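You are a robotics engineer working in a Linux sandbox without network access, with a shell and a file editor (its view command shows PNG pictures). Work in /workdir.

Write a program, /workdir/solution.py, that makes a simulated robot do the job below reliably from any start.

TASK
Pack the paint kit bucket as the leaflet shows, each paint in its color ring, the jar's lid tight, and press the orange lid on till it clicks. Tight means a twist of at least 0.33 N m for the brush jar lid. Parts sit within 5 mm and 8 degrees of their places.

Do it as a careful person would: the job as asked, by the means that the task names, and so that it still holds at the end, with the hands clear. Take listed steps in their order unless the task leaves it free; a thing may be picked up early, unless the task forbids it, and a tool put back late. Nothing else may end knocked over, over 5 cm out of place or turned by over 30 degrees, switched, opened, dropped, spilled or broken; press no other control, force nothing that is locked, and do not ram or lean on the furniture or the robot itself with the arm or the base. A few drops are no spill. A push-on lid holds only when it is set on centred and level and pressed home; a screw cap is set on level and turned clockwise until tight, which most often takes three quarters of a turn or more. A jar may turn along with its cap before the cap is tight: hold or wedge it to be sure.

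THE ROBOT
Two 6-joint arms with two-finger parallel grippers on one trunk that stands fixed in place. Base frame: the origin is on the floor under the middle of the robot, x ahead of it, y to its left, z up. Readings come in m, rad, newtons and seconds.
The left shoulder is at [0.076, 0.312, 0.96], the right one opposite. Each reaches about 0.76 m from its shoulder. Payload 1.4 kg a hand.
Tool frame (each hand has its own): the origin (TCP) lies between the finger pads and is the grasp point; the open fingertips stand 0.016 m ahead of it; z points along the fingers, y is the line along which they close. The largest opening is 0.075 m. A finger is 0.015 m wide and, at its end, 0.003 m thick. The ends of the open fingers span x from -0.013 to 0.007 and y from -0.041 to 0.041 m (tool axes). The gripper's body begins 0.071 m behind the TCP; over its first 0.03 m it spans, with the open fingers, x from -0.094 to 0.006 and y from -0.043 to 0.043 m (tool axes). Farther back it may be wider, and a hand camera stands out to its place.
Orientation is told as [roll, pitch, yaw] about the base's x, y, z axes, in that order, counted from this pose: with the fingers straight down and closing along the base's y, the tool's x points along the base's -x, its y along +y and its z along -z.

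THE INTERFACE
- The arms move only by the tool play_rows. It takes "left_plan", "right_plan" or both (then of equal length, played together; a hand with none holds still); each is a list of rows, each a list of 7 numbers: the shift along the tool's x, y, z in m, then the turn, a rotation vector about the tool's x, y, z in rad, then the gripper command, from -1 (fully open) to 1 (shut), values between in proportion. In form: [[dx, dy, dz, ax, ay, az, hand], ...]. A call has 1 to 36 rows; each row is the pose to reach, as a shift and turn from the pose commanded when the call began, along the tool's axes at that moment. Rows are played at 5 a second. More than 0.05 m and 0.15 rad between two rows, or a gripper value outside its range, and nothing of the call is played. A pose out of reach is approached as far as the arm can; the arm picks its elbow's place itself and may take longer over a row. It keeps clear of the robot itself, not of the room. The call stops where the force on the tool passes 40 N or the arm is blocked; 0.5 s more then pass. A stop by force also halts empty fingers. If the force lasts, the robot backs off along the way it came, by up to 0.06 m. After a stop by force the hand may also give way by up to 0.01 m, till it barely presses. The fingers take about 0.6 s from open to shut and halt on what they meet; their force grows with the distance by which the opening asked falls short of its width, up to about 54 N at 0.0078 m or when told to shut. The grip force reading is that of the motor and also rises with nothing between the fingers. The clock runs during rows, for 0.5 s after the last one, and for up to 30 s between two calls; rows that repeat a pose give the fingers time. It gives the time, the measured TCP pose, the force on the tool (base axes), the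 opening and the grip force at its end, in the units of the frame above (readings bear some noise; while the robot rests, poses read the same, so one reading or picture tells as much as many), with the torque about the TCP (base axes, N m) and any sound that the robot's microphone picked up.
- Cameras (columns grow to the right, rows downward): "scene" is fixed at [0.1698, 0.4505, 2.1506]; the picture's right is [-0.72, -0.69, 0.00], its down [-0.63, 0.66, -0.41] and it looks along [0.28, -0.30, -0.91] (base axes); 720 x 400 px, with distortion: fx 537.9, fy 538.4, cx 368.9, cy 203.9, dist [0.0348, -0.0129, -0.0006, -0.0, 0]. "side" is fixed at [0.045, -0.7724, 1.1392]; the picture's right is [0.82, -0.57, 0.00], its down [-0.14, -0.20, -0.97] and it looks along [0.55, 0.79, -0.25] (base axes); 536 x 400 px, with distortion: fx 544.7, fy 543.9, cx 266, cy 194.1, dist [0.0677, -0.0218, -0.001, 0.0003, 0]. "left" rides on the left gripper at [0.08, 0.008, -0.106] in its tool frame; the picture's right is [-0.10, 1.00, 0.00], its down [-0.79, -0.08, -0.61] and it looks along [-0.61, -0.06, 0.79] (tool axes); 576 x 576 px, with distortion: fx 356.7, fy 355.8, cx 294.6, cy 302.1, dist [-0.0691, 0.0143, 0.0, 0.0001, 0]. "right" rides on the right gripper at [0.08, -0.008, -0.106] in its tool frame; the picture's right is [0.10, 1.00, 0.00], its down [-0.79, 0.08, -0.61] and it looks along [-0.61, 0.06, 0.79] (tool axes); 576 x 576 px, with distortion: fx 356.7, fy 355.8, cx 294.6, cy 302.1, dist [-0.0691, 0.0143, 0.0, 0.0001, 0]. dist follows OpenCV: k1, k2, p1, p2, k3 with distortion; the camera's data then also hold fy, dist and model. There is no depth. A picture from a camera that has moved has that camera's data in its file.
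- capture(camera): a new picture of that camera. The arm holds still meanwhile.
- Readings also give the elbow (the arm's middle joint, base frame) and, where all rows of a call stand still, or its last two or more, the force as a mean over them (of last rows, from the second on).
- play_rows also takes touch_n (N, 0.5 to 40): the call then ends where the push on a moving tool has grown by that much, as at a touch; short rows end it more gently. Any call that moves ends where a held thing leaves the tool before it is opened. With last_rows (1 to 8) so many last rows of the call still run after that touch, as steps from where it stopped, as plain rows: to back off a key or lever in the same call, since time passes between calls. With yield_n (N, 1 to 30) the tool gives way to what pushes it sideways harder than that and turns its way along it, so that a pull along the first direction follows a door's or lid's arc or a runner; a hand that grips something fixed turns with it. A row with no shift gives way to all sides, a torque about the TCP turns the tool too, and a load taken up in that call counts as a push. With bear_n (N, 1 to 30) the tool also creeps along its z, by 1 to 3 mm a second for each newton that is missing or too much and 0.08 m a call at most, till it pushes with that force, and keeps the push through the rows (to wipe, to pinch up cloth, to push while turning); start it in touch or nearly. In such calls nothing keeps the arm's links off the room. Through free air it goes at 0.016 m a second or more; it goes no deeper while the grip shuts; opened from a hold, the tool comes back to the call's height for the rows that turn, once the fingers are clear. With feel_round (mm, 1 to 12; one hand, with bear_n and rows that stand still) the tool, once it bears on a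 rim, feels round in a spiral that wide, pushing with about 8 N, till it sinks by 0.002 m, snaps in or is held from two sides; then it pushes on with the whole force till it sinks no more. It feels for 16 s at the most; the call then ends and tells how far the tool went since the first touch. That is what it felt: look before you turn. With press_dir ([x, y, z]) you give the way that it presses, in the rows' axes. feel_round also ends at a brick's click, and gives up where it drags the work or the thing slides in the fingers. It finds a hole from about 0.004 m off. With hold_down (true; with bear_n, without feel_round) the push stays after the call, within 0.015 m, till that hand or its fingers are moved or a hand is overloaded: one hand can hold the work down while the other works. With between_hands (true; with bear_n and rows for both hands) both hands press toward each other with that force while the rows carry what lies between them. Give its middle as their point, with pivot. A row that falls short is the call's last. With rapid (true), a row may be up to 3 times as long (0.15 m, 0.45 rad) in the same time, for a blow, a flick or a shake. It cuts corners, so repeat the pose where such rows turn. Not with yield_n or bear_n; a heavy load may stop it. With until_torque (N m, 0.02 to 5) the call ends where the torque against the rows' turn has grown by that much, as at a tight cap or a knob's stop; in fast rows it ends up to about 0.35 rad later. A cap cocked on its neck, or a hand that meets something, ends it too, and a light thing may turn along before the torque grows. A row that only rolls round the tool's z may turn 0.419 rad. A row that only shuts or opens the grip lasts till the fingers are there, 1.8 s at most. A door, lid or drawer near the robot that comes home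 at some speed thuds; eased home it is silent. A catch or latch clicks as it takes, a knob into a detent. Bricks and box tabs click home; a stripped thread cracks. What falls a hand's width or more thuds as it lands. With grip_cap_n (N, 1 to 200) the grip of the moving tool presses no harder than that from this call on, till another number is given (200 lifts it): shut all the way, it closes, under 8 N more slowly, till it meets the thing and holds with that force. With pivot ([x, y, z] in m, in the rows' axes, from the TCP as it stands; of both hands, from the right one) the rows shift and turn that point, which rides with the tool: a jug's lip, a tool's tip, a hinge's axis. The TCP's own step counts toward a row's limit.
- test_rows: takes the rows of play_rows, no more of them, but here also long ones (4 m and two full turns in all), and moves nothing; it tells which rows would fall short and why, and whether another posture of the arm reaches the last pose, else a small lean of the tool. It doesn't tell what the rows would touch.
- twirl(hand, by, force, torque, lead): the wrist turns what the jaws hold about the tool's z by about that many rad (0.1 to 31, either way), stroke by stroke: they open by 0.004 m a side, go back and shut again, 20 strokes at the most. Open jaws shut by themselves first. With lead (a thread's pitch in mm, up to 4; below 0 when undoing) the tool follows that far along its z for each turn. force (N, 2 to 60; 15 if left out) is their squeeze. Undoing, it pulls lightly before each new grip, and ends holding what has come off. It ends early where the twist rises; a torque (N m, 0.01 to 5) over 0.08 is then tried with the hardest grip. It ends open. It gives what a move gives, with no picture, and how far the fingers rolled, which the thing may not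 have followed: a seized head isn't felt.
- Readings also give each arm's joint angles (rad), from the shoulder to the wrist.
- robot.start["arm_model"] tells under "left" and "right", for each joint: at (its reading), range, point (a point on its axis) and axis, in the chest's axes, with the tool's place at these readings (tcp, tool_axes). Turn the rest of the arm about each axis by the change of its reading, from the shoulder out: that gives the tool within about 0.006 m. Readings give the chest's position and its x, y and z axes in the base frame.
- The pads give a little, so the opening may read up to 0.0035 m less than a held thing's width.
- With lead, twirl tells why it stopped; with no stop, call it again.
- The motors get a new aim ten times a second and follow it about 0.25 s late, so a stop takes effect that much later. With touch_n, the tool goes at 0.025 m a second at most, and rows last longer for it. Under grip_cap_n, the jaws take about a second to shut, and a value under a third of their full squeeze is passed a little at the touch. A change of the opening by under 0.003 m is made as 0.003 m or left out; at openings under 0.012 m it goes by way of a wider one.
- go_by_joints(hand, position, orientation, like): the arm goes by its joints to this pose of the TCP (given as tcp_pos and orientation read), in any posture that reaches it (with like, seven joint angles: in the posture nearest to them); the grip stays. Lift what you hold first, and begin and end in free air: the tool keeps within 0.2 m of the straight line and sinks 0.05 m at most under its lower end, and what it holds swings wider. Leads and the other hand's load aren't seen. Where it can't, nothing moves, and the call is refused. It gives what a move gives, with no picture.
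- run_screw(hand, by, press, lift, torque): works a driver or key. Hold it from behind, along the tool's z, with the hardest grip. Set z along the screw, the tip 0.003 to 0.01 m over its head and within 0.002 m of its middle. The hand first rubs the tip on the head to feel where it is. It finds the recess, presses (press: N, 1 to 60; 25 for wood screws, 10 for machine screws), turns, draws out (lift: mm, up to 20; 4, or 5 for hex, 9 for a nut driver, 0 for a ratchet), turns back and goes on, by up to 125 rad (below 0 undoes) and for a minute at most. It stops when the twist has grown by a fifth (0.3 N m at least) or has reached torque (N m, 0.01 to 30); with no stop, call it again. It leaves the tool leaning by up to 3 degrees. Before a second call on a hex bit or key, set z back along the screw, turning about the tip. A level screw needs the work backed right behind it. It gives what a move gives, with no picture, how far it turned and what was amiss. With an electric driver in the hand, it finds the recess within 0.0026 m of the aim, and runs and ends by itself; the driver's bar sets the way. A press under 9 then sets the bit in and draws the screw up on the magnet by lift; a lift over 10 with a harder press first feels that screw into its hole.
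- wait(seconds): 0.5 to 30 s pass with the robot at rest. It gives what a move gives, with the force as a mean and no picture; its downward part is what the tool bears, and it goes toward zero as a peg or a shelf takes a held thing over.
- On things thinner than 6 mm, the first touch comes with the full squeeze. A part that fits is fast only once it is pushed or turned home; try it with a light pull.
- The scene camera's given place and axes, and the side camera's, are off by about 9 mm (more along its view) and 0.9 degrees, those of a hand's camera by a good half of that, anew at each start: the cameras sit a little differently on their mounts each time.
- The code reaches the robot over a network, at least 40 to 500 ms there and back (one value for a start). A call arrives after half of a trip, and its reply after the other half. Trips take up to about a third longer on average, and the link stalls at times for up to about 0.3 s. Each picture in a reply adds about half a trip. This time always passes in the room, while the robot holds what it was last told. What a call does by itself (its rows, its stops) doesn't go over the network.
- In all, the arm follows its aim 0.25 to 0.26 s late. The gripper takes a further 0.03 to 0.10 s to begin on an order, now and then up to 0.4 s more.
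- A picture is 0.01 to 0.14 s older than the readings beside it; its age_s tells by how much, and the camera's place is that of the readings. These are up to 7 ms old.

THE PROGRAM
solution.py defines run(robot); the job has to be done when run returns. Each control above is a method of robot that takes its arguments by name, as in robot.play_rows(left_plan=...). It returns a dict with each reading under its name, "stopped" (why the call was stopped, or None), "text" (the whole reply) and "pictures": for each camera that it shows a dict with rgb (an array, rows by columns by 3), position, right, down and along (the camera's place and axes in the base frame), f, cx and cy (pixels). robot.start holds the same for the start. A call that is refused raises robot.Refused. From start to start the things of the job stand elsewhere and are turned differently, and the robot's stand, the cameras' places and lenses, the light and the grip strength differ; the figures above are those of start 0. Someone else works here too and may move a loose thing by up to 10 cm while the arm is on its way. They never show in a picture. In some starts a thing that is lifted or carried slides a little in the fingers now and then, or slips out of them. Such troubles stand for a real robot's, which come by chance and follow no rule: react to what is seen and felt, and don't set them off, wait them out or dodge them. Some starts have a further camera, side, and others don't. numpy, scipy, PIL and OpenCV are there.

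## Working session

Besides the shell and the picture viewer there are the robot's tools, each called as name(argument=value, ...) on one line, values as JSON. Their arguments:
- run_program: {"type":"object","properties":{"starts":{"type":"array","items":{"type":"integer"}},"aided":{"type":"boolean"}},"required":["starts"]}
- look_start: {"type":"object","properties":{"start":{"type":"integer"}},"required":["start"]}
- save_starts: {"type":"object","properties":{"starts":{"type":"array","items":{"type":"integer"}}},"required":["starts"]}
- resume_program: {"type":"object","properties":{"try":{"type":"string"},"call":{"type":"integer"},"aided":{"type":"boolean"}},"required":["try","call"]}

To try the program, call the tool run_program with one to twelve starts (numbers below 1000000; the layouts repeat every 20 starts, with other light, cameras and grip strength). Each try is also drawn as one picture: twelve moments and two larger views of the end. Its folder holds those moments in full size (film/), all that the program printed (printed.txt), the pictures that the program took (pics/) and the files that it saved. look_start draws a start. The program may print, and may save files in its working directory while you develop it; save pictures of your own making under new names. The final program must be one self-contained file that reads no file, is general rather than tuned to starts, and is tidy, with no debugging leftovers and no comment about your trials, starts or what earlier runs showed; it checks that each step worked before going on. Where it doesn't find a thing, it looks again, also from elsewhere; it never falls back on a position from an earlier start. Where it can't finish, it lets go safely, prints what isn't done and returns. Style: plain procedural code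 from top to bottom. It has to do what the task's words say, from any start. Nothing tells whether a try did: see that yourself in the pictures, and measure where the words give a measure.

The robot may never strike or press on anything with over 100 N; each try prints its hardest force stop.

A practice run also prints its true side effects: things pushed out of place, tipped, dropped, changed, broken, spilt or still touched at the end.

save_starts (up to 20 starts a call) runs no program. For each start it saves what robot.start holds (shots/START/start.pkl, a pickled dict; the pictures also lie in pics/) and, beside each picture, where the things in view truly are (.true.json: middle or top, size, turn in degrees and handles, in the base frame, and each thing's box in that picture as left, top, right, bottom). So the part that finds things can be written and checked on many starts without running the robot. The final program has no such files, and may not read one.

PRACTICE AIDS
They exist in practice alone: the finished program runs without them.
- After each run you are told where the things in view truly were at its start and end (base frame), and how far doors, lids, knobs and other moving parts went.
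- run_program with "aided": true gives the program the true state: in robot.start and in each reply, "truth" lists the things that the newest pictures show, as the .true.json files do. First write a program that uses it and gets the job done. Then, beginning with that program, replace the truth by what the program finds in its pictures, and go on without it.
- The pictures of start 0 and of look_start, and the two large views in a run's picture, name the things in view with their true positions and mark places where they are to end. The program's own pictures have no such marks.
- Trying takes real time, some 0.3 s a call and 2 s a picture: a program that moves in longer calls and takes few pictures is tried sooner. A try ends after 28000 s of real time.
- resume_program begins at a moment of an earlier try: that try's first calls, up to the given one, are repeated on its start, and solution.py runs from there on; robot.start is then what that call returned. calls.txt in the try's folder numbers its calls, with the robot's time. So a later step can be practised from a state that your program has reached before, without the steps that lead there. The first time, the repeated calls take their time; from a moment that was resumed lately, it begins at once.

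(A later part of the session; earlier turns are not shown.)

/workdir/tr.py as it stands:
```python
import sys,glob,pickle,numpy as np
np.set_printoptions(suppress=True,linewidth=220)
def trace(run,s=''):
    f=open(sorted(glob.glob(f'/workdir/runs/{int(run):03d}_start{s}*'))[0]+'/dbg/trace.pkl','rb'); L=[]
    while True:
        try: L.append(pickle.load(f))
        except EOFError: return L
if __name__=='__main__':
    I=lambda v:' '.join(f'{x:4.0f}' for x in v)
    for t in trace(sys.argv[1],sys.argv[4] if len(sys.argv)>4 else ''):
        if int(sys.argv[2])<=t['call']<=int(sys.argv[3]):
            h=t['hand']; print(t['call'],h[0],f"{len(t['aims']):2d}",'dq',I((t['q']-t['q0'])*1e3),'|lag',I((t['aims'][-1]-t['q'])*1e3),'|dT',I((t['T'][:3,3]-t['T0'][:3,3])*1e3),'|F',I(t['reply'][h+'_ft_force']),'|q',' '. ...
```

```bash
cd /workdir; cat src/i_lids.py src/j_job.py; cat src/z_dev.py
```

```text
# ---------------------------------------------------------------- the jar's lid

TIGHT = 0.6
STROKE = 24 * DEG
CROWN, SCREWED = 0.0135 * Z, 0.0645 * Z
MEETING = frame((0.44, -0.01, 0.235)) @ spin(Z, 45 * DEG) @ spin(-Y, 35 * DEG)


def swing(w, arm, T, axis, start, end, push=0.0, pace=0.6):
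    """Takes the tool through the pose T, turned about the z axis of a frame from one angle to another."""
    poses = axis @ spin(Z, between(start, end, 1 + int(abs(end - start) / 0.15))) @ inv(axis) @ T
    return travel(w, arm, [arm.q, *reach(w, arm, poses, arm.q)[0]], pace, push=push)


def stroke_start(w, arm):
    """The tool's pose on the jar's lid from which it has room for one stroke between the bucket's walls."""
    top, bearing = apply(w.things["cap"].T, CROWN), yaw_of(w.things["bucket"].T) + 60 * DEG
    starts, ends = (pointing(top, b, np.arange(-11, -2) * DEG) @ frame(-PAD) for b in (bearing, bearing - STROKE))
    return starts[np.minimum(reach(w, arm, ends)[1], 0.18).argmax()]


def screw_on(w):
    """Starts the lid on its thread in short strokes, pressing so that the jar stays. Returns whether the fingers hold it."""
    arm, cap = w.arms["right"], w.things["cap"]
    plan = Record(arm=arm, tool=stroke_start(w, arm), width=0.045, opening=0.051)
    if not approach(w, "cap", plan) or not clasp(w, plan):
        return False
    for _ in range(3):
        tool, axis = stroke_start(w, arm), frame(cap.T[:3, 3])
        swing(w, arm, tool, axis, 0, -STROKE, push=13)
        ease(w, arm)
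        set_fingers(w, arm, plan.opening)
        swing(w, arm, tool, axis, -STROKE, -4 * DEG)
        loosen(w, w.things["bucket"].slot, 1.5 * MM * ON_MAT)
        look(w, arm.name)
        home_in(w, arm, stroke_start(w, arm), PAD, 1.5 * MM)
        if not clasp(w, plan):
            return False
    return True


def twist_of(w, arm, axis):
    """The torque with which the hand turns clockwise about the z axis of a frame, as the motors tell it."""
    return np.array(w.reply[arm.name + "_torque"]) @ axis[:3, 2]


def hand_over(w, giver, taker):
    giver.holds, taker.holds = None, giver.holds
    put(w, taker.holds, taker.name, w.things[taker.holds].T, IN_HAND)


def regrip(w, right, left, start):
    """Lets go of the lid while the left hand holds the jar, and grips it again at the start of a stroke."""
    jar, grasp = w.things["jar"], inv(start.jar) @ start.tool
    grasp = frame(CROWN + SCREWED - apply(grasp, PAD)) @ grasp
    ease(w, right)
    turned = yaw_of(inv(start.jar) @ jar.T)
    put(w, "jar", "right", jar.T @ spin(Z, -turned), IN_HAND)
    hand_over(w, right, left)
    set_fingers(w, right, 0.06)
    swing(w, right, jar.T @ grasp, jar.T, turned, 0)
    for doubt in (4, 6, 8, 8):
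        loosen(w, jar.slot, np.array([1, 1, 1, 5, 5, 5]) * doubt * MM)
        look(w, "right")
        home_in(w, right, jar.T @ grasp, PAD, 2.5 * MM)
        set_fingers(w, right, 0)
        if still_held(right):
            hand_over(w, left, right)
            return
        set_fingers(w, right, 0.06)
    raise RuntimeError("the jar's lid could not be gripped again")


def twist_tight(w, right, left):
    """Turns the lid, stroke by stroke, while the left hand holds the jar. Returns whether the torque was reached."""
    jar = w.things["jar"]
    start = Record(jar=jar.T, tool=right.T)
    swing(w, right, right.T, jar.T, 0, -5 * DEG, pace=0.3)
    free = twist_of(w, right, jar.T)
    set_fingers(w, left, 0)
    left.width, left.shut = 0.042, 0.04
    for _ in range(7):
        torque, angle = 0, 0
        while angle < 80 and still_held(left) and still_held(right):
            step = 8 if torque < 0.2 else 3
            swing(w, right, right.T, jar.T, 0, -step * DEG, pace=0.3)
            torque, angle = twist_of(w, right, jar.T) - free, angle + step
            if torque > TIGHT:
                print(f"the jar's lid is tight: {torque:.2f} N m")
                return True
        if not still_held(left):
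            break
        regrip(w, right, left, start)
    return False


def tighten(w):
    """Lifts the jar by its lid to the other hand, which holds it for the twisting. Returns whether the lid is tight."""
    right, left, jar = w.arms["right"], w.arms["left"], w.things["jar"]
    put(w, "cap", "jar", jar.T @ frame(SCREWED), 0.3 * ON_MAT)
    put(w, "jar", "right", jar.T, IN_HAND)
    right.holds, grasp = "jar", inv(jar.T) @ right.T
    if not lifted(w, right, right.T, between(0, 0.15, 6)):
        return False
    turned = spin(Z, 15 * DEG + yaw_of(grasp @ DOWN))
    if not travel(w, right, reach(w, right, MEETING @ inv(turned) @ grasp, right.q)[0], 0.6):
        return False
    hold = turned @ pointing([0, 0, 0.024], -110 * DEG, 100 * DEG) @ frame(-PAD)
    left.grip = -1.0
    tight = False
    if go_over(w, left, jar.T @ hold @ frame(-0.08 * Z)) and shows(look(w, "left"), ["jar"]):
        hold = jar.T @ hold
        home_in(w, left, hold @ frame(-0.06 * Z), within=2 * MM)
        travel(w, left, reach(w, left, hold @ frame(np.outer([-0.03, 0], Z)), left.q)[0], 0.5)
        tight = twist_tight(w, right, left)
        ease(w, right)
        set_fingers(w, left, 0.075)
        travel(w, left, reach(w, left, hold @ frame(np.outer([-0.03, -0.09], Z)), left.q)[0], 0.7)
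        loosen(w, jar.slot, IN_HAND * MM)
    else:
        put(w, "cap", "right", w.things["cap"].T, IN_HAND)
        put(w, "jar", "caddy", seat_pose(w, SEATS["jar"]), IN_HAND)
        right.holds = "cap"
    park(w, left)
    return tight


def close_jar(w):
    for _ in range(5):
        carry(w, "jar", seat_for)
        if w.tight:
            return
        carry(w, "cap", seat_for)
        w.tight = screw_on(w) and tighten(w)
    raise RuntimeError("the jar's lid is not tight")


# ---------------------------------------------------------------- the bucket's lid

def draw_near(w):
    """Hooks two open fingers behind the lid's handle and draws it over the mat toward the robot."""
    lid = w.things["lid"]
    arm = w.arms["left" if lid.T[1, 3] > 0 else "right"]
    leans = np.arange(25, 65, 3) * DEG
    hooks = np.array([pointing([0.014 + 0.02 * np.tan(a), 0, 0.022], 0, a) @ frame([-7 * MM, 0, -14 * MM]) for a in leans])
    fine = np.min([reach(w, arm, raised(lid.T @ hooks, dz))[1] for dz in (0, 0.05)], 0) > 0.08
    hook = hooks[fine.argmax()]
    make_way(w, arm)
    arm.grip = 1 - 0.06 / 0.0375
    if not go_over(w, arm, raised(lid.T @ hook, 0.05)) or not still_there(w, arm, "lid"):
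        return
    home_in(w, arm, raised(lid.T @ hook, 0.035), within=2 * MM)
    lifted(w, arm, lid.T @ hook, [0.015, 0])
    home_in(w, arm, lid.T @ hook, within=1.5 * MM)
    goal = frame([0.485, np.sign(lid.T[1, 3]) * 0.28, 0])
    way = nudged(lid.T, between(np.zeros(6), gap(lid.T, goal @ frame(-0.008 * X)), 10))
    travel(w, arm, reach(w, arm, way @ hook, arm.q)[0], 0.3)
    lifted(w, arm, frame(0.006 * X) @ arm.T, [0, 0.025, 0.05])
    put(w, "lid", None, goal, 8 * ON_MAT * [1, 1, 1, 1, 1, 0.4])
    observe(w, arm)


def press_home(w, arm):
    """Sets the held lid on the bucket and presses harder and harder. Returns whether it clicked."""
    clicks = w.clicks
    if bring_in(w, arm, SEATS["lid"]):
        for push in (8, 14, 20, 25, 30, 35):
            if w.clicks == clicks:
                travel(w, arm, [arm.q], push=push)
        ease(w, arm)
    return w.clicks > clicks


def close_bucket(w):
    for _ in range(7):
        settle_doubts(w)
        things = known(w, ["lid"])
        plan = plan_carry(w, "lid", holds_now(w, "lid", things), SEATS["lid"], things)
        if plan and (plan.arm.holds or take(w, "lid", plan)) and press_home(w, plan.arm):
            let_go(w, plan.arm, SEATS["lid"])
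            return
        if not plan and w.things["lid"].parent is None:
            draw_near(w)
    raise RuntimeError("the bucket's lid did not click")
# ---------------------------------------------------------------- the job

def seat_mm(parent, position, entry, drop=0, **more):
    return seat_on(parent, frame(np.multiply(position, MM)), entry * MM, drop * MM, **more)


SEATS = {"caddy": seat_mm("bucket", (0, 0, 4), 94, 8),
         "jar": seat_mm("caddy", (*HOLES["jar"][:2], 4), 24, 12),
         "cap": seat_mm("jar", (0, 0, 66), 10, hands=["right"], hidden=True, slack=1.4 * MM),
         **{name: seat_mm("caddy", (*HOLES[name][:2], 4), 24, 12) for name in ("varnish", *PAINTS)},
         "tray": seat_mm("bucket", (0, 0, 98.5), 37, hidden=True, slack=0.5 * MM),
         "brush 1": seat_mm("tray", (46, 0, 3), 9, 3), "brush 2": seat_mm("tray", (-46, 0, 3), 9, 3),
         "dauber 1": seat_mm("tray", (0, 66, 3), 9), "dauber 2": seat_mm("tray", (0, -66, 3), 9),
         "lid": seat_mm("bucket", (0, 0, 124), 11.5, hidden=True)}
WORK_PLACE = frame((0.455, -0.03, 0))


def end_pose(name):
    return end_pose(SEATS[name].parent) @ SEATS[name].local if name in SEATS else WORK_PLACE


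def staged(w, name):
    """The other things as they will stand when this one's turn comes."""
    before = ["bucket", *list(SEATS)[:list(SEATS).index(name)]]
    return [posed(w, other, end_pose(other)) for other in before] + known(w, [*before, name])


def end_seat(name):
    return altered(SEATS[name], parent=None, local=end_pose(name))


def waiting_spot(w, name):
    return stopover(w, name, end_seat(name), known(w, [name]), staged(w, name))


def clear_for_bucket(w, name):
    """Sets a small thing aside if it is in the bucket's way, or could not be packed from where it is."""
    thing, then = w.things[name], staged(w, name)
    in_the_way = room(then[:1], apply(thing.T, thing.skin)).min() < 0.015
    if in_the_way or not plan_carry(w, name, holds_on(w, name, thing.T, then), end_seat(name), then):
        carry(w, name, waiting_spot)


def seat_for(w, name):
    return SEATS.get(name, seat_on(None, WORK_PLACE))


def pack(w, name):
    if name == "lid":
        close_bucket(w)
    elif name == "cap":
        close_jar(w)
    else:
        carry(w, name, seat_for)


def small_things(w):
    return sorted((name for name in SEATS if name not in LARGE), key=lambda n: (n in HOLES, -w.things[n].high[1]))


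def withdraw(w):
    """Puts down what the hands still hold, on a free spot or else where they are, and takes them out of the way."""
    check_grips(w)
    for arm in w.arms.values():
        name = arm.holds
        things = known(w, family(w, arm.name))
        for spot in free_spots(w, name, things, arm.name)[:12] if name else ():
            if arm.holds and plan_carry(w, name, holds_now(w, name, things), seat_on(None, spot), things):
                set_down(w, arm, seat_on(None, spot))
                check_grips(w)
        while arm.holds:
            height = arm.T[2, 3]
            lifted(w, arm, arm.T, [-0.012], 0.15)
            if arm.T[2, 3] > height - 5 * MM:
                let_go(w, arm, seat_on(None, np.eye(4)))
        park(w, arm)


def surely(w, action, name):
    """Does a step. If it fails, it empties the hands, looks at the bucket and the thing afresh, and tries again."""
    for _ in range(2):
        try:
            return action(w, name)
        except RuntimeError as trouble:
            print(f"trying again, as {trouble}")
        withdraw(w)
        w.things["bucket"].doubted = w.things[name].doubted = True
        settle_doubts(w)
        if action is pack and norm(gap(w.things["bucket"].T, WORK_PLACE) * [1, 1, 1, 0.1, 0.1, 0.1]) > 0.02:
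            pack(w, "bucket")
    action(w, name)


def run(robot):
    w, todo = new_world(robot), ["bucket", *SEATS]
    try:
        survey(w)
        for name in small_things(w):
            surely(w, clear_for_bucket, name)
        while todo:
            surely(w, pack, todo[0])
            todo.pop(0)
        print("the kit is packed and its lid has clicked")
    except (RuntimeError, ValueError, robot.Refused) as trouble:
        print(f"stopped, as {trouble}; not done: {', '.join(todo)}")
    withdraw(w)
import pickle, time, os, sys, traceback, copy
np.set_printoptions(precision=1, suppress=True, linewidth=200)
import ctypes
    for f in ("scipy_openblas_set_num_threads64_", "scipy_openblas_set_num_threads", "openblas_set_num_threads"):
        getattr(ctypes.CDLL(l), f, lambda n: 0)(1)
cv2.setNumThreads(1)
RESUME = None; STOP = 99; LIMIT = 4200; VERB = 1; AFTER = None
D = Record(calls=0, pics=0, truth=None, t0=time.time(), clock=0)
TRUE = {"caddy": "paint caddy", "varnish": "varnish bottle", "jar": "brush jar", "tray": "brush tray", "cap": "brush jar lid", "lid": "paint kit lid", "brush": "short foam brush", "dauber": "sponge dauber"}
class Spy:
    def __init__(s, r): s.r = r; s.start = r.start; s.Refused = r.Refused
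    def __getattr__(s, k):
        def f(**a):
            if time.time() - D.t0 > LIMIT and not getattr(D, "over", 0): D.over = 1; raise TimeoutError("dev limit")
            D.calls += 1; r = getattr(s.r, k)(**a); D.clock = r.get("time_s", D.clock); D.last = r
            if r.get("truth") and k == "capture": D.truth = r["truth"]
            extra = [l for l in r["text"].split("\n") if any(x in l.lower() for x in ("sound", "heard", "reach", "stopped", "short"))]
            if r["stopped"] or extra or VERB > 2: say("  !", k, {x: y for x, y in a.items() if "plan" not in x and x != "press_dir"}, (" | ".join(extra) or str(r["stopped"]))[:170])
            return r
        return f
def say(*a, loud=False):
    os.makedirs("dbg", exist_ok=True); print(f"[{D.calls}]", *a, file=open("dbg/log.txt", "a"))
    if loud: print(f"[{D.calls} {D.clock:.0f}s]", *a, flush=True)
def snapshot(w):
    return dict(x=w.x, P=w.P, level=w.level, arms=w.arms, cameras=w.cameras, calls=D.calls, pics=D.pics, extra={k: v for k, v in vars(w).items() if k not in ("robot", "x", "P", "level", "arms", "cameras", "things", "reply")},
                things={n: {k: v for k, v in vars(t).items() if k not in ("shape", "skin", "G", "low", "high")} for n, t in w.things.items()})
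def restore(s, robot=None):
    w = Record(robot=robot, x=s["x"].copy(), P=s["P"].copy(), level=s["level"], arms=copy.deepcopy(s["arms"]), cameras=s["cameras"], things={}, reply=None, **{"clicks": 0, "tight": False, **s["extra"]})
    for n, shape in kit_shapes().items():
        skin = skin_of(shape); w.things[n] = Record(shape=shape, skin=skin, low=skin.min(0), high=skin.max(0), **{"doubted": False, **s["things"][n]})
    for a in w.arms.values(): a.watches = getattr(a, "watches", False); a.limits[2, 0] = LEAST_BEND
    for n in SOFT: squash(w.things[n])
    refresh(w, w.x); D.calls, D.pics = s["calls"], s["pics"]
    return w
def overlay(w, pic, k=1.0):
    T = known(w); E = visible_edges(pic, pic.C, T, T); uv = project(pic, pic.C, E.P)
    im = cv2.resize(np.clip(pic.image * (0.7 + 0.3 * pic.clear[..., None]) * 1.2, 0, 255).astype("u1"), None, fx=k, fy=k, interpolation=cv2.INTER_CUBIC)
    if len(uv):
        off, sure = find_edges(pic, uv, E.n, E.step, 2)
        for u, o, s in zip(uv, off, sure): cv2.circle(im, tuple(int(round(v)) for v in (u + .5) * k - .5), 1, (0, 255, 0) if s > .3 and abs(o) < 1.2 else (255, 0, 255), -1)
    return im
def true_of(w, name):
    if not D.truth or name in ("mat", "bucket"): return None
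    t = w.things[name]; c = apply(inv(node_of(w, "base", w.x)[0]) @ t.T, (t.low + t.high) / 2)
    L = [e for e in (D.truth["things"] if isinstance(D.truth, dict) else D.truth) if e["name"] == TRUE.get(name.split()[0], "travel paint")]
    if not L: return None
    e = min(L, key=lambda e: norm(e["centre"] - c)); return (c - e["centre"]) * 1e3, e
_take_picture, _look, _put, _travel, _home_in = take_picture, look, put, travel, home_in
def take_picture(w, camera):
    p = w.robot.capture(camera=camera)["pictures"][camera]; D.pics += 1
    os.makedirs("dbg", exist_ok=True); s = snapshot(w); s["P"] = s["P"].astype("f4"); s["truth"] = D.truth; s["camera"] = camera
    s["picture"] = {**p, "rgb": cv2.imencode(".png", p["rgb"])[1]}
    pickle.dump(s, open(f"dbg/p{D.pics:03d}.pkl", "wb"))
    return prepare(w, camera, p)
def look(w, camera):
    pic = _look(w, camera); S = pic.support; arm = w.arms.get(camera)
    cv2.imwrite(f"dbg/p{D.pics:03d}.jpg", overlay(w, pic)[..., ::-1], [1, 85])
    o = f"  look {D.pics} {camera[0]} all {np.average([v[0] for v in S.values()], weights=[v[1] for v in S.values()]) if S else 0:.2f}"
    o += " low:" + ",".join(f"{n}{v[0]:.1f}/{v[1]}" for n, v in S.items() if v[0] < 0.4 and v[1] > 15 and n != "mat")
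    n = getattr(D, "focus", None)
    if n:
        o += f" | {n} {S.get(n, (0, 0))[0]:.2f}/{S.get(n, (0, 0))[1]}"; a = true_of(w, n); par = getattr(D, "parent", None); b = true_of(w, par) if par and w.things[n].parent else None
        if a: o += f" err {a[0] - b[0]} rel" if b else f" err {a[0]}"; o += f" tilt {tilt_of(w.things[n].T) / DEG:.1f}/{a[1]['tilt']}"
    if VERB: say(o)
    return pic
def home_in(w, arm, T, *a, **k):
    m0 = miss_of(arm, T, a[0] if a else np.zeros(3)); c = D.calls; m = _home_in(w, arm, T, *a, **k)
    if VERB > 1: say("  home", m0 * 1e3, "->", m * 1e3, D.calls - c)
    return m
_play = play
def play(w, arm, aims, **o):
    a0, q0, T0 = arm.aim.copy(), arm.q.copy(), arm.T; r = _play(w, arm, aims, **o); os.makedirs("dbg", exist_ok=True)
    pickle.dump(dict(call=D.calls, hand=arm.name, a0=a0, q0=q0, T0=T0, aims=np.array(aims), q=arm.q, aim=arm.aim, side=arm.side, T=arm.T, holds=arm.holds, o=o,
                     reply={k: v for k, v in w.reply.items() if k not in ("pictures", "truth")}), open("dbg/trace.pkl", "ab"))
    return r
_set_fingers = set_fingers
def set_fingers(w, arm, opening, *a):
    _set_fingers(w, arm, opening, *a)
    if opening == 0: say(f"  shut {arm.opening * 1e3:.1f}")
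def wrap_fn(name, before=None, show=lambda r: r):
    f = globals()[name]
    def g(w, *a, **k):
        if before: before(w, *a, **k)
        r = f(w, *a, **k); say(name, "->", show(r)); return r
    globals()[name] = g
_lower = lower
def lower(w, arm, seat):
    m0 = miss_of(arm, poised_at(w, arm, seat), tip_point(w, arm)); m0 = (m0 - m0[2] * dip_of(w, arm) * [1, 1, 0, 1, 1, 1])[:3]; f0 = w.reply[arm.name + "_ft_force"][2]; r = _lower(w, arm, seat)
    say("  lower", r, "from", -m0 * 1e3, "to", -short_of(w, arm, seat)[:3] * 1e3, f"q2 {arm.q[2]:.2f} drop {seat.drop * 1e3:.0f} Fz {f0}->{w.reply[arm.name + '_ft_force'][2]}"); return r
def _b_take(w, name, plan):
    D.focus = name; g = plan.tool
    say(f"take {name} at {w.things[name].T[:3, 3] * 1e3} {plan.arm.name} merit {plan.merit:.1f} lean {np.arccos(min(1, -g[2, 2])) / DEG:.0f} bearing {yaw_of(plan.tool @ DOWN) / DEG:.0f}")
def _b_set(w, arm, seat, *a):
    D.parent = seat.parent; say(f"set {arm.holds} w {arm.opening * 1e3:.1f} on {seat.parent} {seat_pose(w, seat)[:3, 3] * 1e3}")
wrap_fn("take", _b_take); wrap_fn("set_down", _b_set); wrap_fn("hunt", lambda w, n: say("hunt", n)); wrap_fn("locate")
for _n in ("screw_on", "regrip", "twist_tight", "tighten", "draw_near"): wrap_fn(_n)
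wrap_fn("press_home")
def note_if(name):
    f = globals()[name]
    def g(w, pic, n):
        T = w.things[n].T; r = f(w, pic, n)
        if r: say(f"NOTE {name} {n} by {(w.things[n].T - T)[:3, 3] * 1e3}")
        return r
    globals()[name] = g
note_if("slid"); note_if("perched"); note_if("found_anew")
_touches = touches
def touches(w, name, *a):
    T = w.things[name].T; _touches(w, name, *a); d = (w.things[name].T - T)[2, 3] * 1e3
    if abs(d) > 3: say(f"NOTE touch {name} {d:.0f}")
_twist_of = twist_of
def twist_of(w, arm, axis):
    r = _twist_of(w, arm, axis); say(f"  twist {r:.2f} left {_twist_of(w, w.arms['left'], axis):.2f} F", np.array(w.reply["right_ft_force"]), np.array(w.reply["left_ft_force"]), f"yaw {yaw_of(inv(MEETING) @ arm.T @ DOWN) / DEG:.0f}"); return r
_check_grips = check_grips
def check_grips(w):
    for a in w.arms.values():
        if a.holds and not still_held(a): say(f"NOTE LOST {a.holds} at {w.things[a.holds].T[:3, 3] * 1e3}")
    _check_grips(w)
def steps(w):
    return [(clear_for_bucket, name) for name in small_things(w)] + [(pack, name) for name in ("bucket", *SEATS)]
def run(robot):
    spy = Spy(robot)
    if RESUME:
        w = restore(pickle.load(open(f"/workdir/runs/{RESUME[0]}/dbg/s{RESUME[1]}.pkl", "rb")), spy); first = RESUME[-1]
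    else:
        w = new_world(spy); survey(w); first = 0
        say("survey", " ".join(f"{t.name}{t.T[:2, 3] * 1e3}" for t in known(w)), f"cpu {time.time() - D.t0:.0f}")
    os.makedirs("dbg", exist_ok=True)
    try:
        for i, (action, name) in enumerate(steps(w)):
            if i < first: continue
            pickle.dump(snapshot(w), open(f"dbg/s{i}.pkl", "wb")); D.focus = None
            if i >= STOP: say("STOP", i); break
            say(f"== STEP {i} {action.__name__[:4]} {name} real {time.time() - D.t0:.0f}"); surely(w, action, name)
        if AFTER: AFTER(w)
    except Exception:
        say(traceback.format_exc()[-700:]); print(traceback.format_exc()[-120:]); pickle.dump(snapshot(w), open("dbg/send.pkl", "wb"))
    if STOP == 99 and not getattr(D, "over", 0): withdraw(w)
    say("END real", round(time.time() - D.t0), loud=True)
```

```bash
cd /workdir; awk '/== STEP 16/,0' runs/052_start47/dbg/log.txt | cut -c1-200 | head -150; cat tmp/inj.py
```

```text
[263] == STEP 16 pack cap real 1146
[263] take cap at [ 597.1 -419.3    0. ] right merit 5.5 lean 22 bearing 15
[267]   look 63 r all 0.91 low: | cap 0.79/61 err [13.2  1.6 -3.9] tilt 0.0/0
[271]   look 64 r all 0.90 low: | cap 0.76/66 err [13.2  1.5 -3.7] tilt 0.0/0
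[275]   shut 43.7
[275] take -> True
[275] set cap w 43.7 on None [ 475.7 -311.7    0. ]
[279]   look 65 r all 0.81 low: | cap 0.83/46 err [12.2  1.2 -3.6] tilt 0.5/0
[282]   look 66 r all 0.75 low: | cap 0.67/46 err [12.4  1.2 -3.7] tilt 1.4/1
[283]   lower True from [ 1.2 -0.8 -0.2] to [ 0.9 -0.5 -0.6] q2 1.90 drop 0 Fz 1.2->3.8
[287]   look 67 r all 0.80 low: | cap 0.77/62 err [11.4  1.3 -3.5] tilt 0.0/0
[287] set_down -> True
[287] take cap at [ 476.4 -312.4    0. ] right merit 4.2 lean 0 bearing 0
[289]   look 68 r all 0.92 low: | cap 0.88/49 err [11.5  1.3 -3.5] tilt 0.0/0
[293]   look 69 r all 0.83 low: | cap 0.81/58 err [11.5  1.4 -3.3] tilt 0.0/0
[295]   shut 43.5
[295] take -> True
[295] set cap w 43.5 on jar [ 458.1 -108.8   74. ]
[300]   look 70 r all 0.80 low: | cap 0.70/43 err [-0.6 -0.2 -0.4] rel tilt 6.3/6
[301]   look 71 l all 0.82 low: | cap 1.00/23 err [-0.5 -0.3 -0.1] rel tilt 6.3/6
[303]   look 72 r all 0.76 low: | cap 0.51/43 err [-0.3 -1.   0.1] rel tilt 1.3/1
[304]   look 73 l all 0.82 low: | cap 0.71/21 err [-0.4 -1.  -0.2] rel tilt 1.4/1
[308]   look 74 r all 0.75 low: | cap 0.45/44 err [ 0.1 -0.3  0.9] rel tilt 1.7/2
[309]   look 75 l all 0.83 low: | cap 0.86/21 err [ 0.  -0.3  0.2] rel tilt 1.5/2
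[311]   lower False from [0.7 0.7 1.2] to [-2.6 -3.3  8.4] q2 0.98 drop 0 Fz 0.8->5.1
[314]   look 76 r all 0.79 low: | cap 0.75/32 err [ 0.7 -0.7  0.3] rel tilt 1.9/2
[315]   look 77 l all 0.80 low: | cap 0.75/20 err [ 0.6 -0.4 -0.4] rel tilt 2.1/2
[319]   look 78 r all 0.79 low: | cap 0.71/34 err [ 0.5 -0.4  0.5] rel tilt 3.0/2
[320]   look 79 l all 0.81 low: | cap 0.57/21 err [ 0.5 -0.3  0.1] rel tilt 3.1/1
[324]   look 80 r all 0.77 low: | cap 0.52/42 err [-0.1 -0.7 -0.2] rel tilt 3.3/2
[325]   look 81 l all 0.82 low: | cap 0.71/21 err [ 0.  -0.4 -1. ] rel tilt 3.0/2
[329]   look 82 r all 0.76 low: | cap 0.57/42 err [-0.1 -0.5 -0.2] rel tilt 3.6/2
[330]   look 83 l all 0.82 low: | cap 0.70/20 err [-0.1 -1.4 -0.8] rel tilt 3.6/2
[335]   lower False from [ 0.2 -0.7  2.8] to [-4.1 -4.6  8. ] q2 0.93 drop 0 Fz 0.6->5.0
[338]   look 84 r all 0.66 low: | cap 0.57/44 err [-2.  -3.4 14.6] rel tilt 1.9/2
[339]   look 85 l all 0.72 low:jar0.4/49 | cap 0.65/23 err [-0.8 -2.4 14.2] rel tilt 1.9/2
[343]   look 86 r all 0.70 low:jar0.2/54 | cap 0.57/44 err [ 6.5  5.6 24.4] rel tilt 2.9/2
[344]   look 87 l all 0.74 low:jar0.0/60 | cap 0.50/22 err [ 6.6  5.6 24.1] rel tilt 2.6/2
[348]   look 88 r all 0.74 low: | cap 0.53/43 err [ 2.6  3.7 23.4] rel tilt 4.0/3
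[349]   look 89 l all 0.76 low:jar0.1/62 | cap 0.71/21 err [ 2.7  3.8 23.2] rel tilt 4.0/3
[353]   look 90 r all 0.73 low:jar0.4/42 | cap 0.58/43 err [ 4.   3.9 25. ] rel tilt 2.2/2
[354]   look 91 l all 0.74 low:jar0.0/62 | cap 0.55/22 err [ 4.2  4.2 24.2] rel tilt 1.9/2
[359]   lower False from [-0.7  1.1  5.5] to [ 3.   2.7 22. ] q2 0.99 drop 0 Fz 5.5->17.6
[360] NOTE touch cap -13
[362]   look 92 r all 0.68 low:cap0.2/51,jar0.2/36 | cap 0.16/51 err [ 3.5  4.2 18. ] rel tilt 2.5/2
[362] NOTE slid cap by [ 0.4  0.4 12.9]
[363]   look 93 r all 0.74 low:jar0.2/46 | cap 0.67/43 err [ 4.7  4.1 32. ] rel tilt 3.0/2
[364]   look 94 l all 0.73 low:jar0.1/76 | cap 0.60/20 err [ 4.7  4.2 30.9] rel tilt 3.1/2
[368]   look 95 r all 0.74 low: | cap 0.53/43 err [ 1.7 -0.1 23.6] rel tilt 3.0/2
[369]   look 96 l all 0.76 low:jar0.2/65 | cap 0.60/20 err [ 2.9  0.2 23.5] rel tilt 3.2/2
[373]   look 97 r all 0.76 low:jar0.3/37 | cap 0.63/43 err [ 5.6  2.7 25.3] rel tilt 3.0/3
[374]   look 98 l all 0.73 low:jar0.1/63 | cap 0.60/20 err [ 4.8  3.1 24.3] rel tilt 2.8/3
[378]   look 99 r all 0.75 low:jar0.3/35 | cap 0.58/43 err [ 6.4  3.3 25. ] rel tilt 3.2/3
[379]   look 100 l all 0.72 low:jar0.0/64 | cap 0.80/20 err [ 6.8  3.8 24.6] rel tilt 3.0/3
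[384]   lower False from [1.9 0.1 6. ] to [ 5.8  1.1 22.5] q2 0.96 drop 0 Fz 6.6->17.5
[385] NOTE touch cap -14
[387]   look 101 r all 0.71 low:cap0.3/51,jar0.2/46 | cap 0.33/51 err [13.2 11.  16. ] rel tilt 4.6/2
[388]   look 102 l all 0.72 low:cap0.0/46,jar0.1/46 | cap 0.02/46 err [13.1 11.  14.9] rel tilt 4.6/2
[388] NOTE slid cap by [ 1.5  1.9 22.5]
[389]   look 103 l all 0.76 low:jar0.3/86 | cap 0.67/21 err [ 0.3 -1.  35.2] rel tilt 3.8/2
[393]   look 104 r all 0.77 low:jar0.4/18 | cap 0.54/41 err [ 3.8  2.1 30.6] rel tilt 5.8/5
[394]   look 105 l all 0.73 low:cap0.3/20,jar0.1/74 | cap 0.35/20 err [ 4.7  3.2 30.6] rel tilt 5.9/5
[398]   look 106 r all 0.75 low:jar0.1/56 | cap 0.60/43 err [ 8.   5.3 30.4] rel tilt 0.5/1
[399]   look 107 l all 0.72 low:jar0.0/68 | cap 0.55/20 err [ 7.6  5.4 30.8] rel tilt 0.3/1
[403]   look 108 r all 0.75 low:jar0.2/56 | cap 0.63/43 err [ 5.8  3.9 31.5] rel tilt 0.4/1
[404]   look 109 l all 0.73 low:jar0.1/70 | cap 0.65/20 err [ 5.9  4.3 31. ] rel tilt 0.3/1
[408]   look 110 r all 0.76 low:jar0.2/53 | cap 0.53/43 err [ 5.3  2.3 31.7] rel tilt 0.2/1
[409]   look 111 l all 0.72 low:jar0.1/71 | cap 0.50/20 err [ 5.5  3.8 30.8] rel tilt 0.1/1
[413]   look 112 r all 0.77 low:jar0.2/53 | cap 0.56/43 err [ 4.4  1.3 31.5] rel tilt 0.3/1
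[414]   look 113 l all 0.72 low:jar0.1/72 | cap 0.60/20 err [ 4.5  1.7 30.9] rel tilt 0.2/1
[418]   look 114 r all 0.79 low: | cap 0.53/43 err [ 1.  -1.5 29.7] rel tilt 0.2/1
[419]   look 115 l all 0.74 low:jar0.3/77 | cap 0.65/20 err [ 1.3 -1.5 32.3] rel tilt 0.3/1
[420]   look 116 r all 0.78 low: | cap 0.56/43 err [-0.1 -1.6 32.6] rel tilt 0.2/1
[421]   look 117 l all 0.73 low:jar0.3/75 | cap 0.45/20 err [ 0.2 -1.1 32. ] rel tilt 0.3/1
[422]   look 118 r all 0.80 low: | cap 0.56/43 err [-0.2 -1.3 32.4] rel tilt 0.3/1
[423]   look 119 l all 0.74 low:jar0.3/75 | cap 0.55/20 err [ 0.  -0.9 31.9] rel tilt 0.4/1
[424]   look 120 r all 0.80 low: | cap 0.53/43 err [-0.3 -1.1 32.3] rel tilt 0.5/1
[425]   look 121 l all 0.73 low:jar0.3/75 | cap 0.60/20 err [-0.1 -0.8 31.9] rel tilt 0.6/0
[426]   look 122 r all 0.81 low: | cap 0.60/43 err [-0.4 -1.2 32.4] rel tilt 0.6/0
[427]   look 123 l all 0.75 low:jar0.3/75 | cap 0.60/20 err [-0.2 -0.8 32. ] rel tilt 0.7/0
[428]   look 124 r all 0.80 low: | cap 0.60/43 err [-0.5 -1.1 32.4] rel tilt 0.7/0
[429]   look 125 l all 0.75 low:jar0.3/75 | cap 0.55/20 err [-0.4 -0.9 32. ] rel tilt 0.8/0
[430]   look 126 r all 0.81 low: | cap 0.62/42 err [-0.7 -1.2 32.4] rel tilt 0.8/0
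[431]   look 127 l all 0.75 low:jar0.3/75 | cap 0.75/20 err [-0.5 -0.8 32. ] rel tilt 0.9/0
[432]   look 128 r all 0.79 low: | cap 0.60/42 err [ 0.3 -1.1 32.4] rel tilt 0.8/0
[433]   look 129 l all 0.75 low:jar0.3/75 | cap 0.80/20 err [ 0.6 -0.7 32. ] rel tilt 0.9/0
[434]   look 130 r all 0.79 low: | cap 0.60/42 err [ 0.2 -0.1 32.4] rel tilt 0.9/0
[435]   look 131 l all 0.75 low:jar0.3/75 | cap 0.65/20 err [ 0.5  0.3 32. ] rel tilt 1.0/0
[436]   look 132 r all 0.79 low: | cap 0.57/42 err [ 0.2  0.  32.4] rel tilt 0.9/0
[437]   look 133 l all 0.76 low:jar0.3/75 | cap 0.67/21 err [ 0.4  0.3 32. ] rel tilt 1.0/0
[438]   look 134 r all 0.79 low: | cap 0.60/42 err [ 0.1 -0.  32.5] rel tilt 0.9/0
[439]   look 135 l all 0.75 low:jar0.3/75 | cap 0.62/21 err [ 0.4 -0.6 31.9] rel tilt 1.0/0
[440]   look 136 r all 0.79 low: | cap 0.57/42 err [ 0.  -1.  32.5] rel tilt 1.0/0
[441]   look 137 l all 0.74 low:jar0.3/75 | cap 0.47/19 err [ 0.3 -0.6 32. ] rel tilt 1.0/0
[442]   look 138 r all 0.79 low: | cap 0.64/42 err [-0.  -1.  32.6] rel tilt 1.0/0
[443]   look 139 l all 0.73 low:jar0.3/75 | cap 0.52/21 err [ 0.3 -0.6 32. ] rel tilt 1.1/0
[444]   look 140 r all 0.80 low: | cap 0.62/42 err [-0.  -0.9 32.5] rel tilt 1.1/0
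[445]   look 141 l all 0.74 low:jar0.3/76 | cap 0.50/20 err [ 0.2 -0.7 32.6] rel tilt 1.1/0
[446]   look 142 r all 0.79 low: | cap 0.55/42 err [-0.2 -1.1 31.9] rel tilt 1.1/1
[447]   look 143 l all 0.74 low:jar0.3/75 | cap 0.50/20 err [ 0.2 -0.6 31.2] rel tilt 1.1/1
[448]   look 144 r all 0.80 low: | cap 0.55/42 err [-0.1 -0.9 31.6] rel tilt 1.1/1
[449]   look 145 l all 0.75 low:jar0.3/75 | cap 0.62/21 err [ 0.2 -0.5 31.1] rel tilt 1.1/1
[450]   look 146 r all 0.80 low: | cap 0.55/42 err [-0.2 -1.  31.7] rel tilt 1.1/1
[451]   look 147 l all 0.74 low:jar0.3/76 | cap 0.40/20 err [ 0.   0.3 31.4] rel tilt 1.1/1
[452]   look 148 r all 0.81 low: | cap 0.55/42 err [-0.2  0.  31.6] rel tilt 1.2/1
[453]   look 149 l all 0.74 low:jar0.3/75 | cap 0.60/20 err [ 0.1  0.4 31.2] rel tilt 1.2/1
[455] set_down -> False
[455] set cap w 43.5 on None [ 479.1 -310.8    0. ]
[459]   ! play_rows {} stopped in row 11 (right hand): the force on the tool passed its limit at 46 N (the readings are from after the stop); the commanded pose is now the measured one
[459] set_down -> False
[459] set cap w 43.5 on None [ 437.5 -190.6    0. ]
[462]   ! play_rows {} stopped in row 10 (right hand): the force on the tool passed its limit at 47 N (the readings are from after the stop); the commanded pose is now the measured one
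[462] set_down -> False
[462] set cap w 43.3 on None [ 479.1 -310.8    0. ]
[465]   ! play_rows {} stopped in row 10 (right hand): the force on the tool passed its limit at 47 N (the readings are from after the stop); the commanded pose is now the measured one
[465] set_down -> False
[465] set cap w 43.5 on None [ 473.3 -226.7    0. ]
[466]   ! play_rows {} stopped in row 5 (right hand): the force on the tool passed its limit at 40 N (the readings are from after the stop); the commanded pose is now the measured one
[466] set_down -> False
[466] set cap w 43.5 on None [ 478.9 -370.8    0. ]
[468]   look 150 r all 0.33 low:dauber 20.0/80,tray0.1/183 | cap 0.59/41 err [13.   0.7 -1.7] tilt 4.9/5
[468] set_down -> False
[468] set cap w 43.5 on None [ 509.2 -262.9    0. ]
[469]   ! play_rows {} stopped in row 6 (right hand): the arm was blocked; the commanded pose is now the measured one
[469] set_down -> False
[469] set cap w 43.5 on None [ 527.  -334.9    0. ]
[471]   look 151 r all 0.25 low:brush 10.3/63,dauber 20.1/30,tray0.1/242 | cap 0.71/41 err [12.6  0.7 -2.8] tilt 0.7/2
[472]   look 152 r all 0.25 low:brush 10.3/64,dauber 20.2/30,tray0.1/242 | cap 0.76/41 err [12.4  1.  -2.4] tilt 0.8/2
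[472] set_down -> False
[472] set cap w 43.5 on None [ 545.3 -227.     0. ]
[473]   ! play_rows {} stopped in row 6 (right hand): the arm was blocked (hand on something outside); the commanded pose is now the measured one
[473] set_down -> False
[473] set cap w 43.5 on None [ 557.1 -287.     0. ]
[475]   look 153 r all 0.29 low:dauber 20.1/81,tray0.1/274 | cap 0.76/41 err [11.9  1.9 -4.1] tilt 4.0/6
[476]   look 154 r all 0.28 low:dauber 20.1/81,tray0.1/274 | cap 0.83/41 err [11.5  2.6 -5. ] tilt 4.1/6
[476] set_down -> False
[476] set cap w 43.5 on None [ 562.9 -371.1    0. ]
[477]   ! play_rows {} stopped in row 16 (right hand): the arm was blocked (hand on something outside); the commanded pose is now the measured one
[477] set_down -> False
[477] set cap w 43.5 on None [ 586.7 -419.1    0. ]
[480]   look 155 r all 0.30 low:cap0.1/41,tray0.1/236 | cap 0.07/41 err [14.9  1.4 -3. ] tilt 0.7/1
[480] set_down -> False
[482]   ! play_rows {} stopped in row 5 (right hand): the arm was blocked (hand on something outside); the commanded pose is now the measured one
[486]   look 156 r all 0.25 low:cap0.0/43,tray0.1/264 | cap 0.00/43 err [ 17.6  -0.3 -77.5] tilt 0.0/0
[487]   look 157 r all 0.26 low:cap0.0/43,tray0.1/264 | cap 0.00/43 err [ 17.6  -0.3 -77.5] tilt 0.0/0
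[488] hunt tray
[491]   look 158 r all 0.07 low:brush 10.1/28,bucket0.0/73,cap0.0/43,dauber 20.0/72,tray0.1/346 | cap 0.00/43 err [ 78.6  35.7 -77.5] tilt 0.0/0
[491] locate -> []
[493]   look 159 r all 0.14 low:brush 10.0/65,bucket0.0/38,cap0.0/41,dauber 20.0/72,tray0.1/306 | cap 0.00/41 err [ 78.6  35.7 -77.4] tilt 0.0/0
[493] locate -> []
# injected troubles: DROPS names are let fall after the lift, SLIDES names are gripped higher than believed
DROPS = {}; SLIDES = {}
_take0 = take
def take(w, name, plan):
    s = SLIDES.pop(name, 0) * MM if name not in DROPS else 0
    if s: plan.tool = raised(plan.tool, s)
    ok = _take0(w, name, plan); arm = plan.arm
    if ok and s:
        put(w, name, arm.name, raised(w.things[name].T, s), IN_HAND); say(f"NOTE INJECT slide {name} {s * 1e3:.0f}")
    if ok and name in DROPS:
        h = DROPS.pop(name); lifted(w, arm, arm.T, between(0, h, 4)); say(f"NOTE INJECT drop {name}")
        arm.grip = 1 - (arm.width + 0.002) / 0.0375
        travel(w, arm, column(w, arm, frame([0, 0.012, 0]) @ arm.T, [0.01, 0.02], arm.q), 0.5); set_fingers(w, arm, 0); return False
    return ok
```

```bash
cd /workdir; cat m.py | head -30; python m.py 52 s=start47 82 83 84 85 87 103 149 150 c=4 k=.8; python tr.py 52 329 345 47
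```

```text
import sys,glob,cv2,numpy as np
# usage: m.py run n1 n2 ... [crop=x0,y0,x1,y1] [k=scale] [raw]
run=glob.glob(f'/workdir/runs/{int(sys.argv[1]):03d}_*'+''.join(a[2:] for a in sys.argv if a.startswith('s=')))[0]; crop=None;k=None;ims=[];cols=3
for a in sys.argv[2:]:
    if a.startswith('crop='): crop=[int(v) for v in a[5:].split(',')]
    if a.startswith('k='): k=float(a[2:])
    if a.startswith('c='): cols=int(a[2:])
for a in sys.argv[2:]:
    if a.isdigit():
        if 'raw' in sys.argv:
            import pickle; sys.path.insert(0,'/workdir'); im=cv2.imdecode(pickle.load(open(f'{run}/dbg/p{int(a):03d}.pkl','rb'))['picture']['rgb'],1)[...,::-1].copy()
        else: im=cv2.imread(f'{run}/dbg/p{int(a):03d}.jpg')
        if crop: im=im[crop[1]:crop[3],crop[0]:crop[2]]
        elif im.shape[0]==576: im=im[:500]
        im=cv2.resize(im,None,fx=k or .8,fy=k or .8,interpolation=cv2.INTER_AREA if (k or .8)<1 else cv2.INTER_CUBIC); cv2.putText(im,a,(4,16),0,.5,(0,255,255),1); ims.append(im)
h=max(i.shape[0] for i in ims); w=max(i.shape[1] for i in ims); ims=[np.pad(i,((0,h-i.shape[0]),(0,w-i.shape[1]),(0,0))) for i in ims]
cols=min(cols,len(ims)); ims+=[ims[0]*0]*(-len(ims)%cols)
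cv2.imwrite('/workdir/tmp/a.png',np.vstack([np.hstack(ims[i:i+cols]) for i in range(0,len(ims),cols)]))
331 r  9 dq    1   35 -107   86    3   -0 |lag    7   23    6   -5   16  -12 |dT    3    2   12 |F    1    0    2 |q 0.47 0.94 0.89 1.34 1.54 -0.36
332 r  9 dq    2    2    5   -3    2   -1 |lag    5   22    3   -4   15  -11 |dT   -1    0   -2 |F   -0   -1    1 |q 0.47 0.94 0.90 1.34 1.54 -0.36
333 r  8 dq   -2   -1   26  -22    3    5 |lag    5    1   13  -11   10  -14 |dT   -1   -1   -6 |F    2    1    1 |q 0.47 0.94 0.92 1.32 1.54 -0.35
334 r 12 dq   -1   27    2   -0   -3   -0 |lag   -1   42   -4    2    2   -3 |dT   -3   -1  -12 |F    0   -0    4 |q 0.47 0.97 0.93 1.32 1.54 -0.35
335 r  7 dq   -1    5   -1   18    9   -0 |lag   -0   53   -3  -16   -8   -3 |dT   -3   -4   -1 |F   -2   -2    5 |q 0.47 0.97 0.93 1.34 1.55 -0.35
336 r  2 dq    0   12    3  -18   -3    0 |lag   -0  -12   -3   18    3   -0 |dT    2    1   -7 |F    5    2    2 |q 0.47 0.98 0.93 1.32 1.55 -0.35
337 r  5 dq    1    2  -56   60   -0   -0 |lag   -1  -32  -19   35    3    0 |dT   -0   -0   14 |F    0    0   -2 |q 0.47 0.99 0.87 1.38 1.55 -0.36
340 r 10 dq   -1  -73   92  -50   -8    3 |lag    7   -5   20  -32    8  -11 |dT   -5   -1    9 |F    5    2    5 |q 0.47 0.91 0.96 1.33 1.54 -0.35
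341 r  9 dq   -0   -3   41  -62   -5   -3 |lag    9    6  -10  -13    5   -9 |dT    4    2  -10 |F    2    1    1 |q 0.47 0.91 1.00 1.27 1.54 -0.36
342 r  9 dq    4    4  -50   21   -1    6 |lag    6   -4   19  -21    3  -13 |dT    6    5   10 |F    4    2    3 |q 0.47 0.91 0.95 1.29 1.53 -0.35
345 r  9 dq   -4  -10   21   -3   -9   -2 |lag    6   10   24  -29    5  -15 |dT   -4   -1   -1 |F    4    2    7 |q 0.47 0.90 0.98 1.28 1.53 -0.35
```

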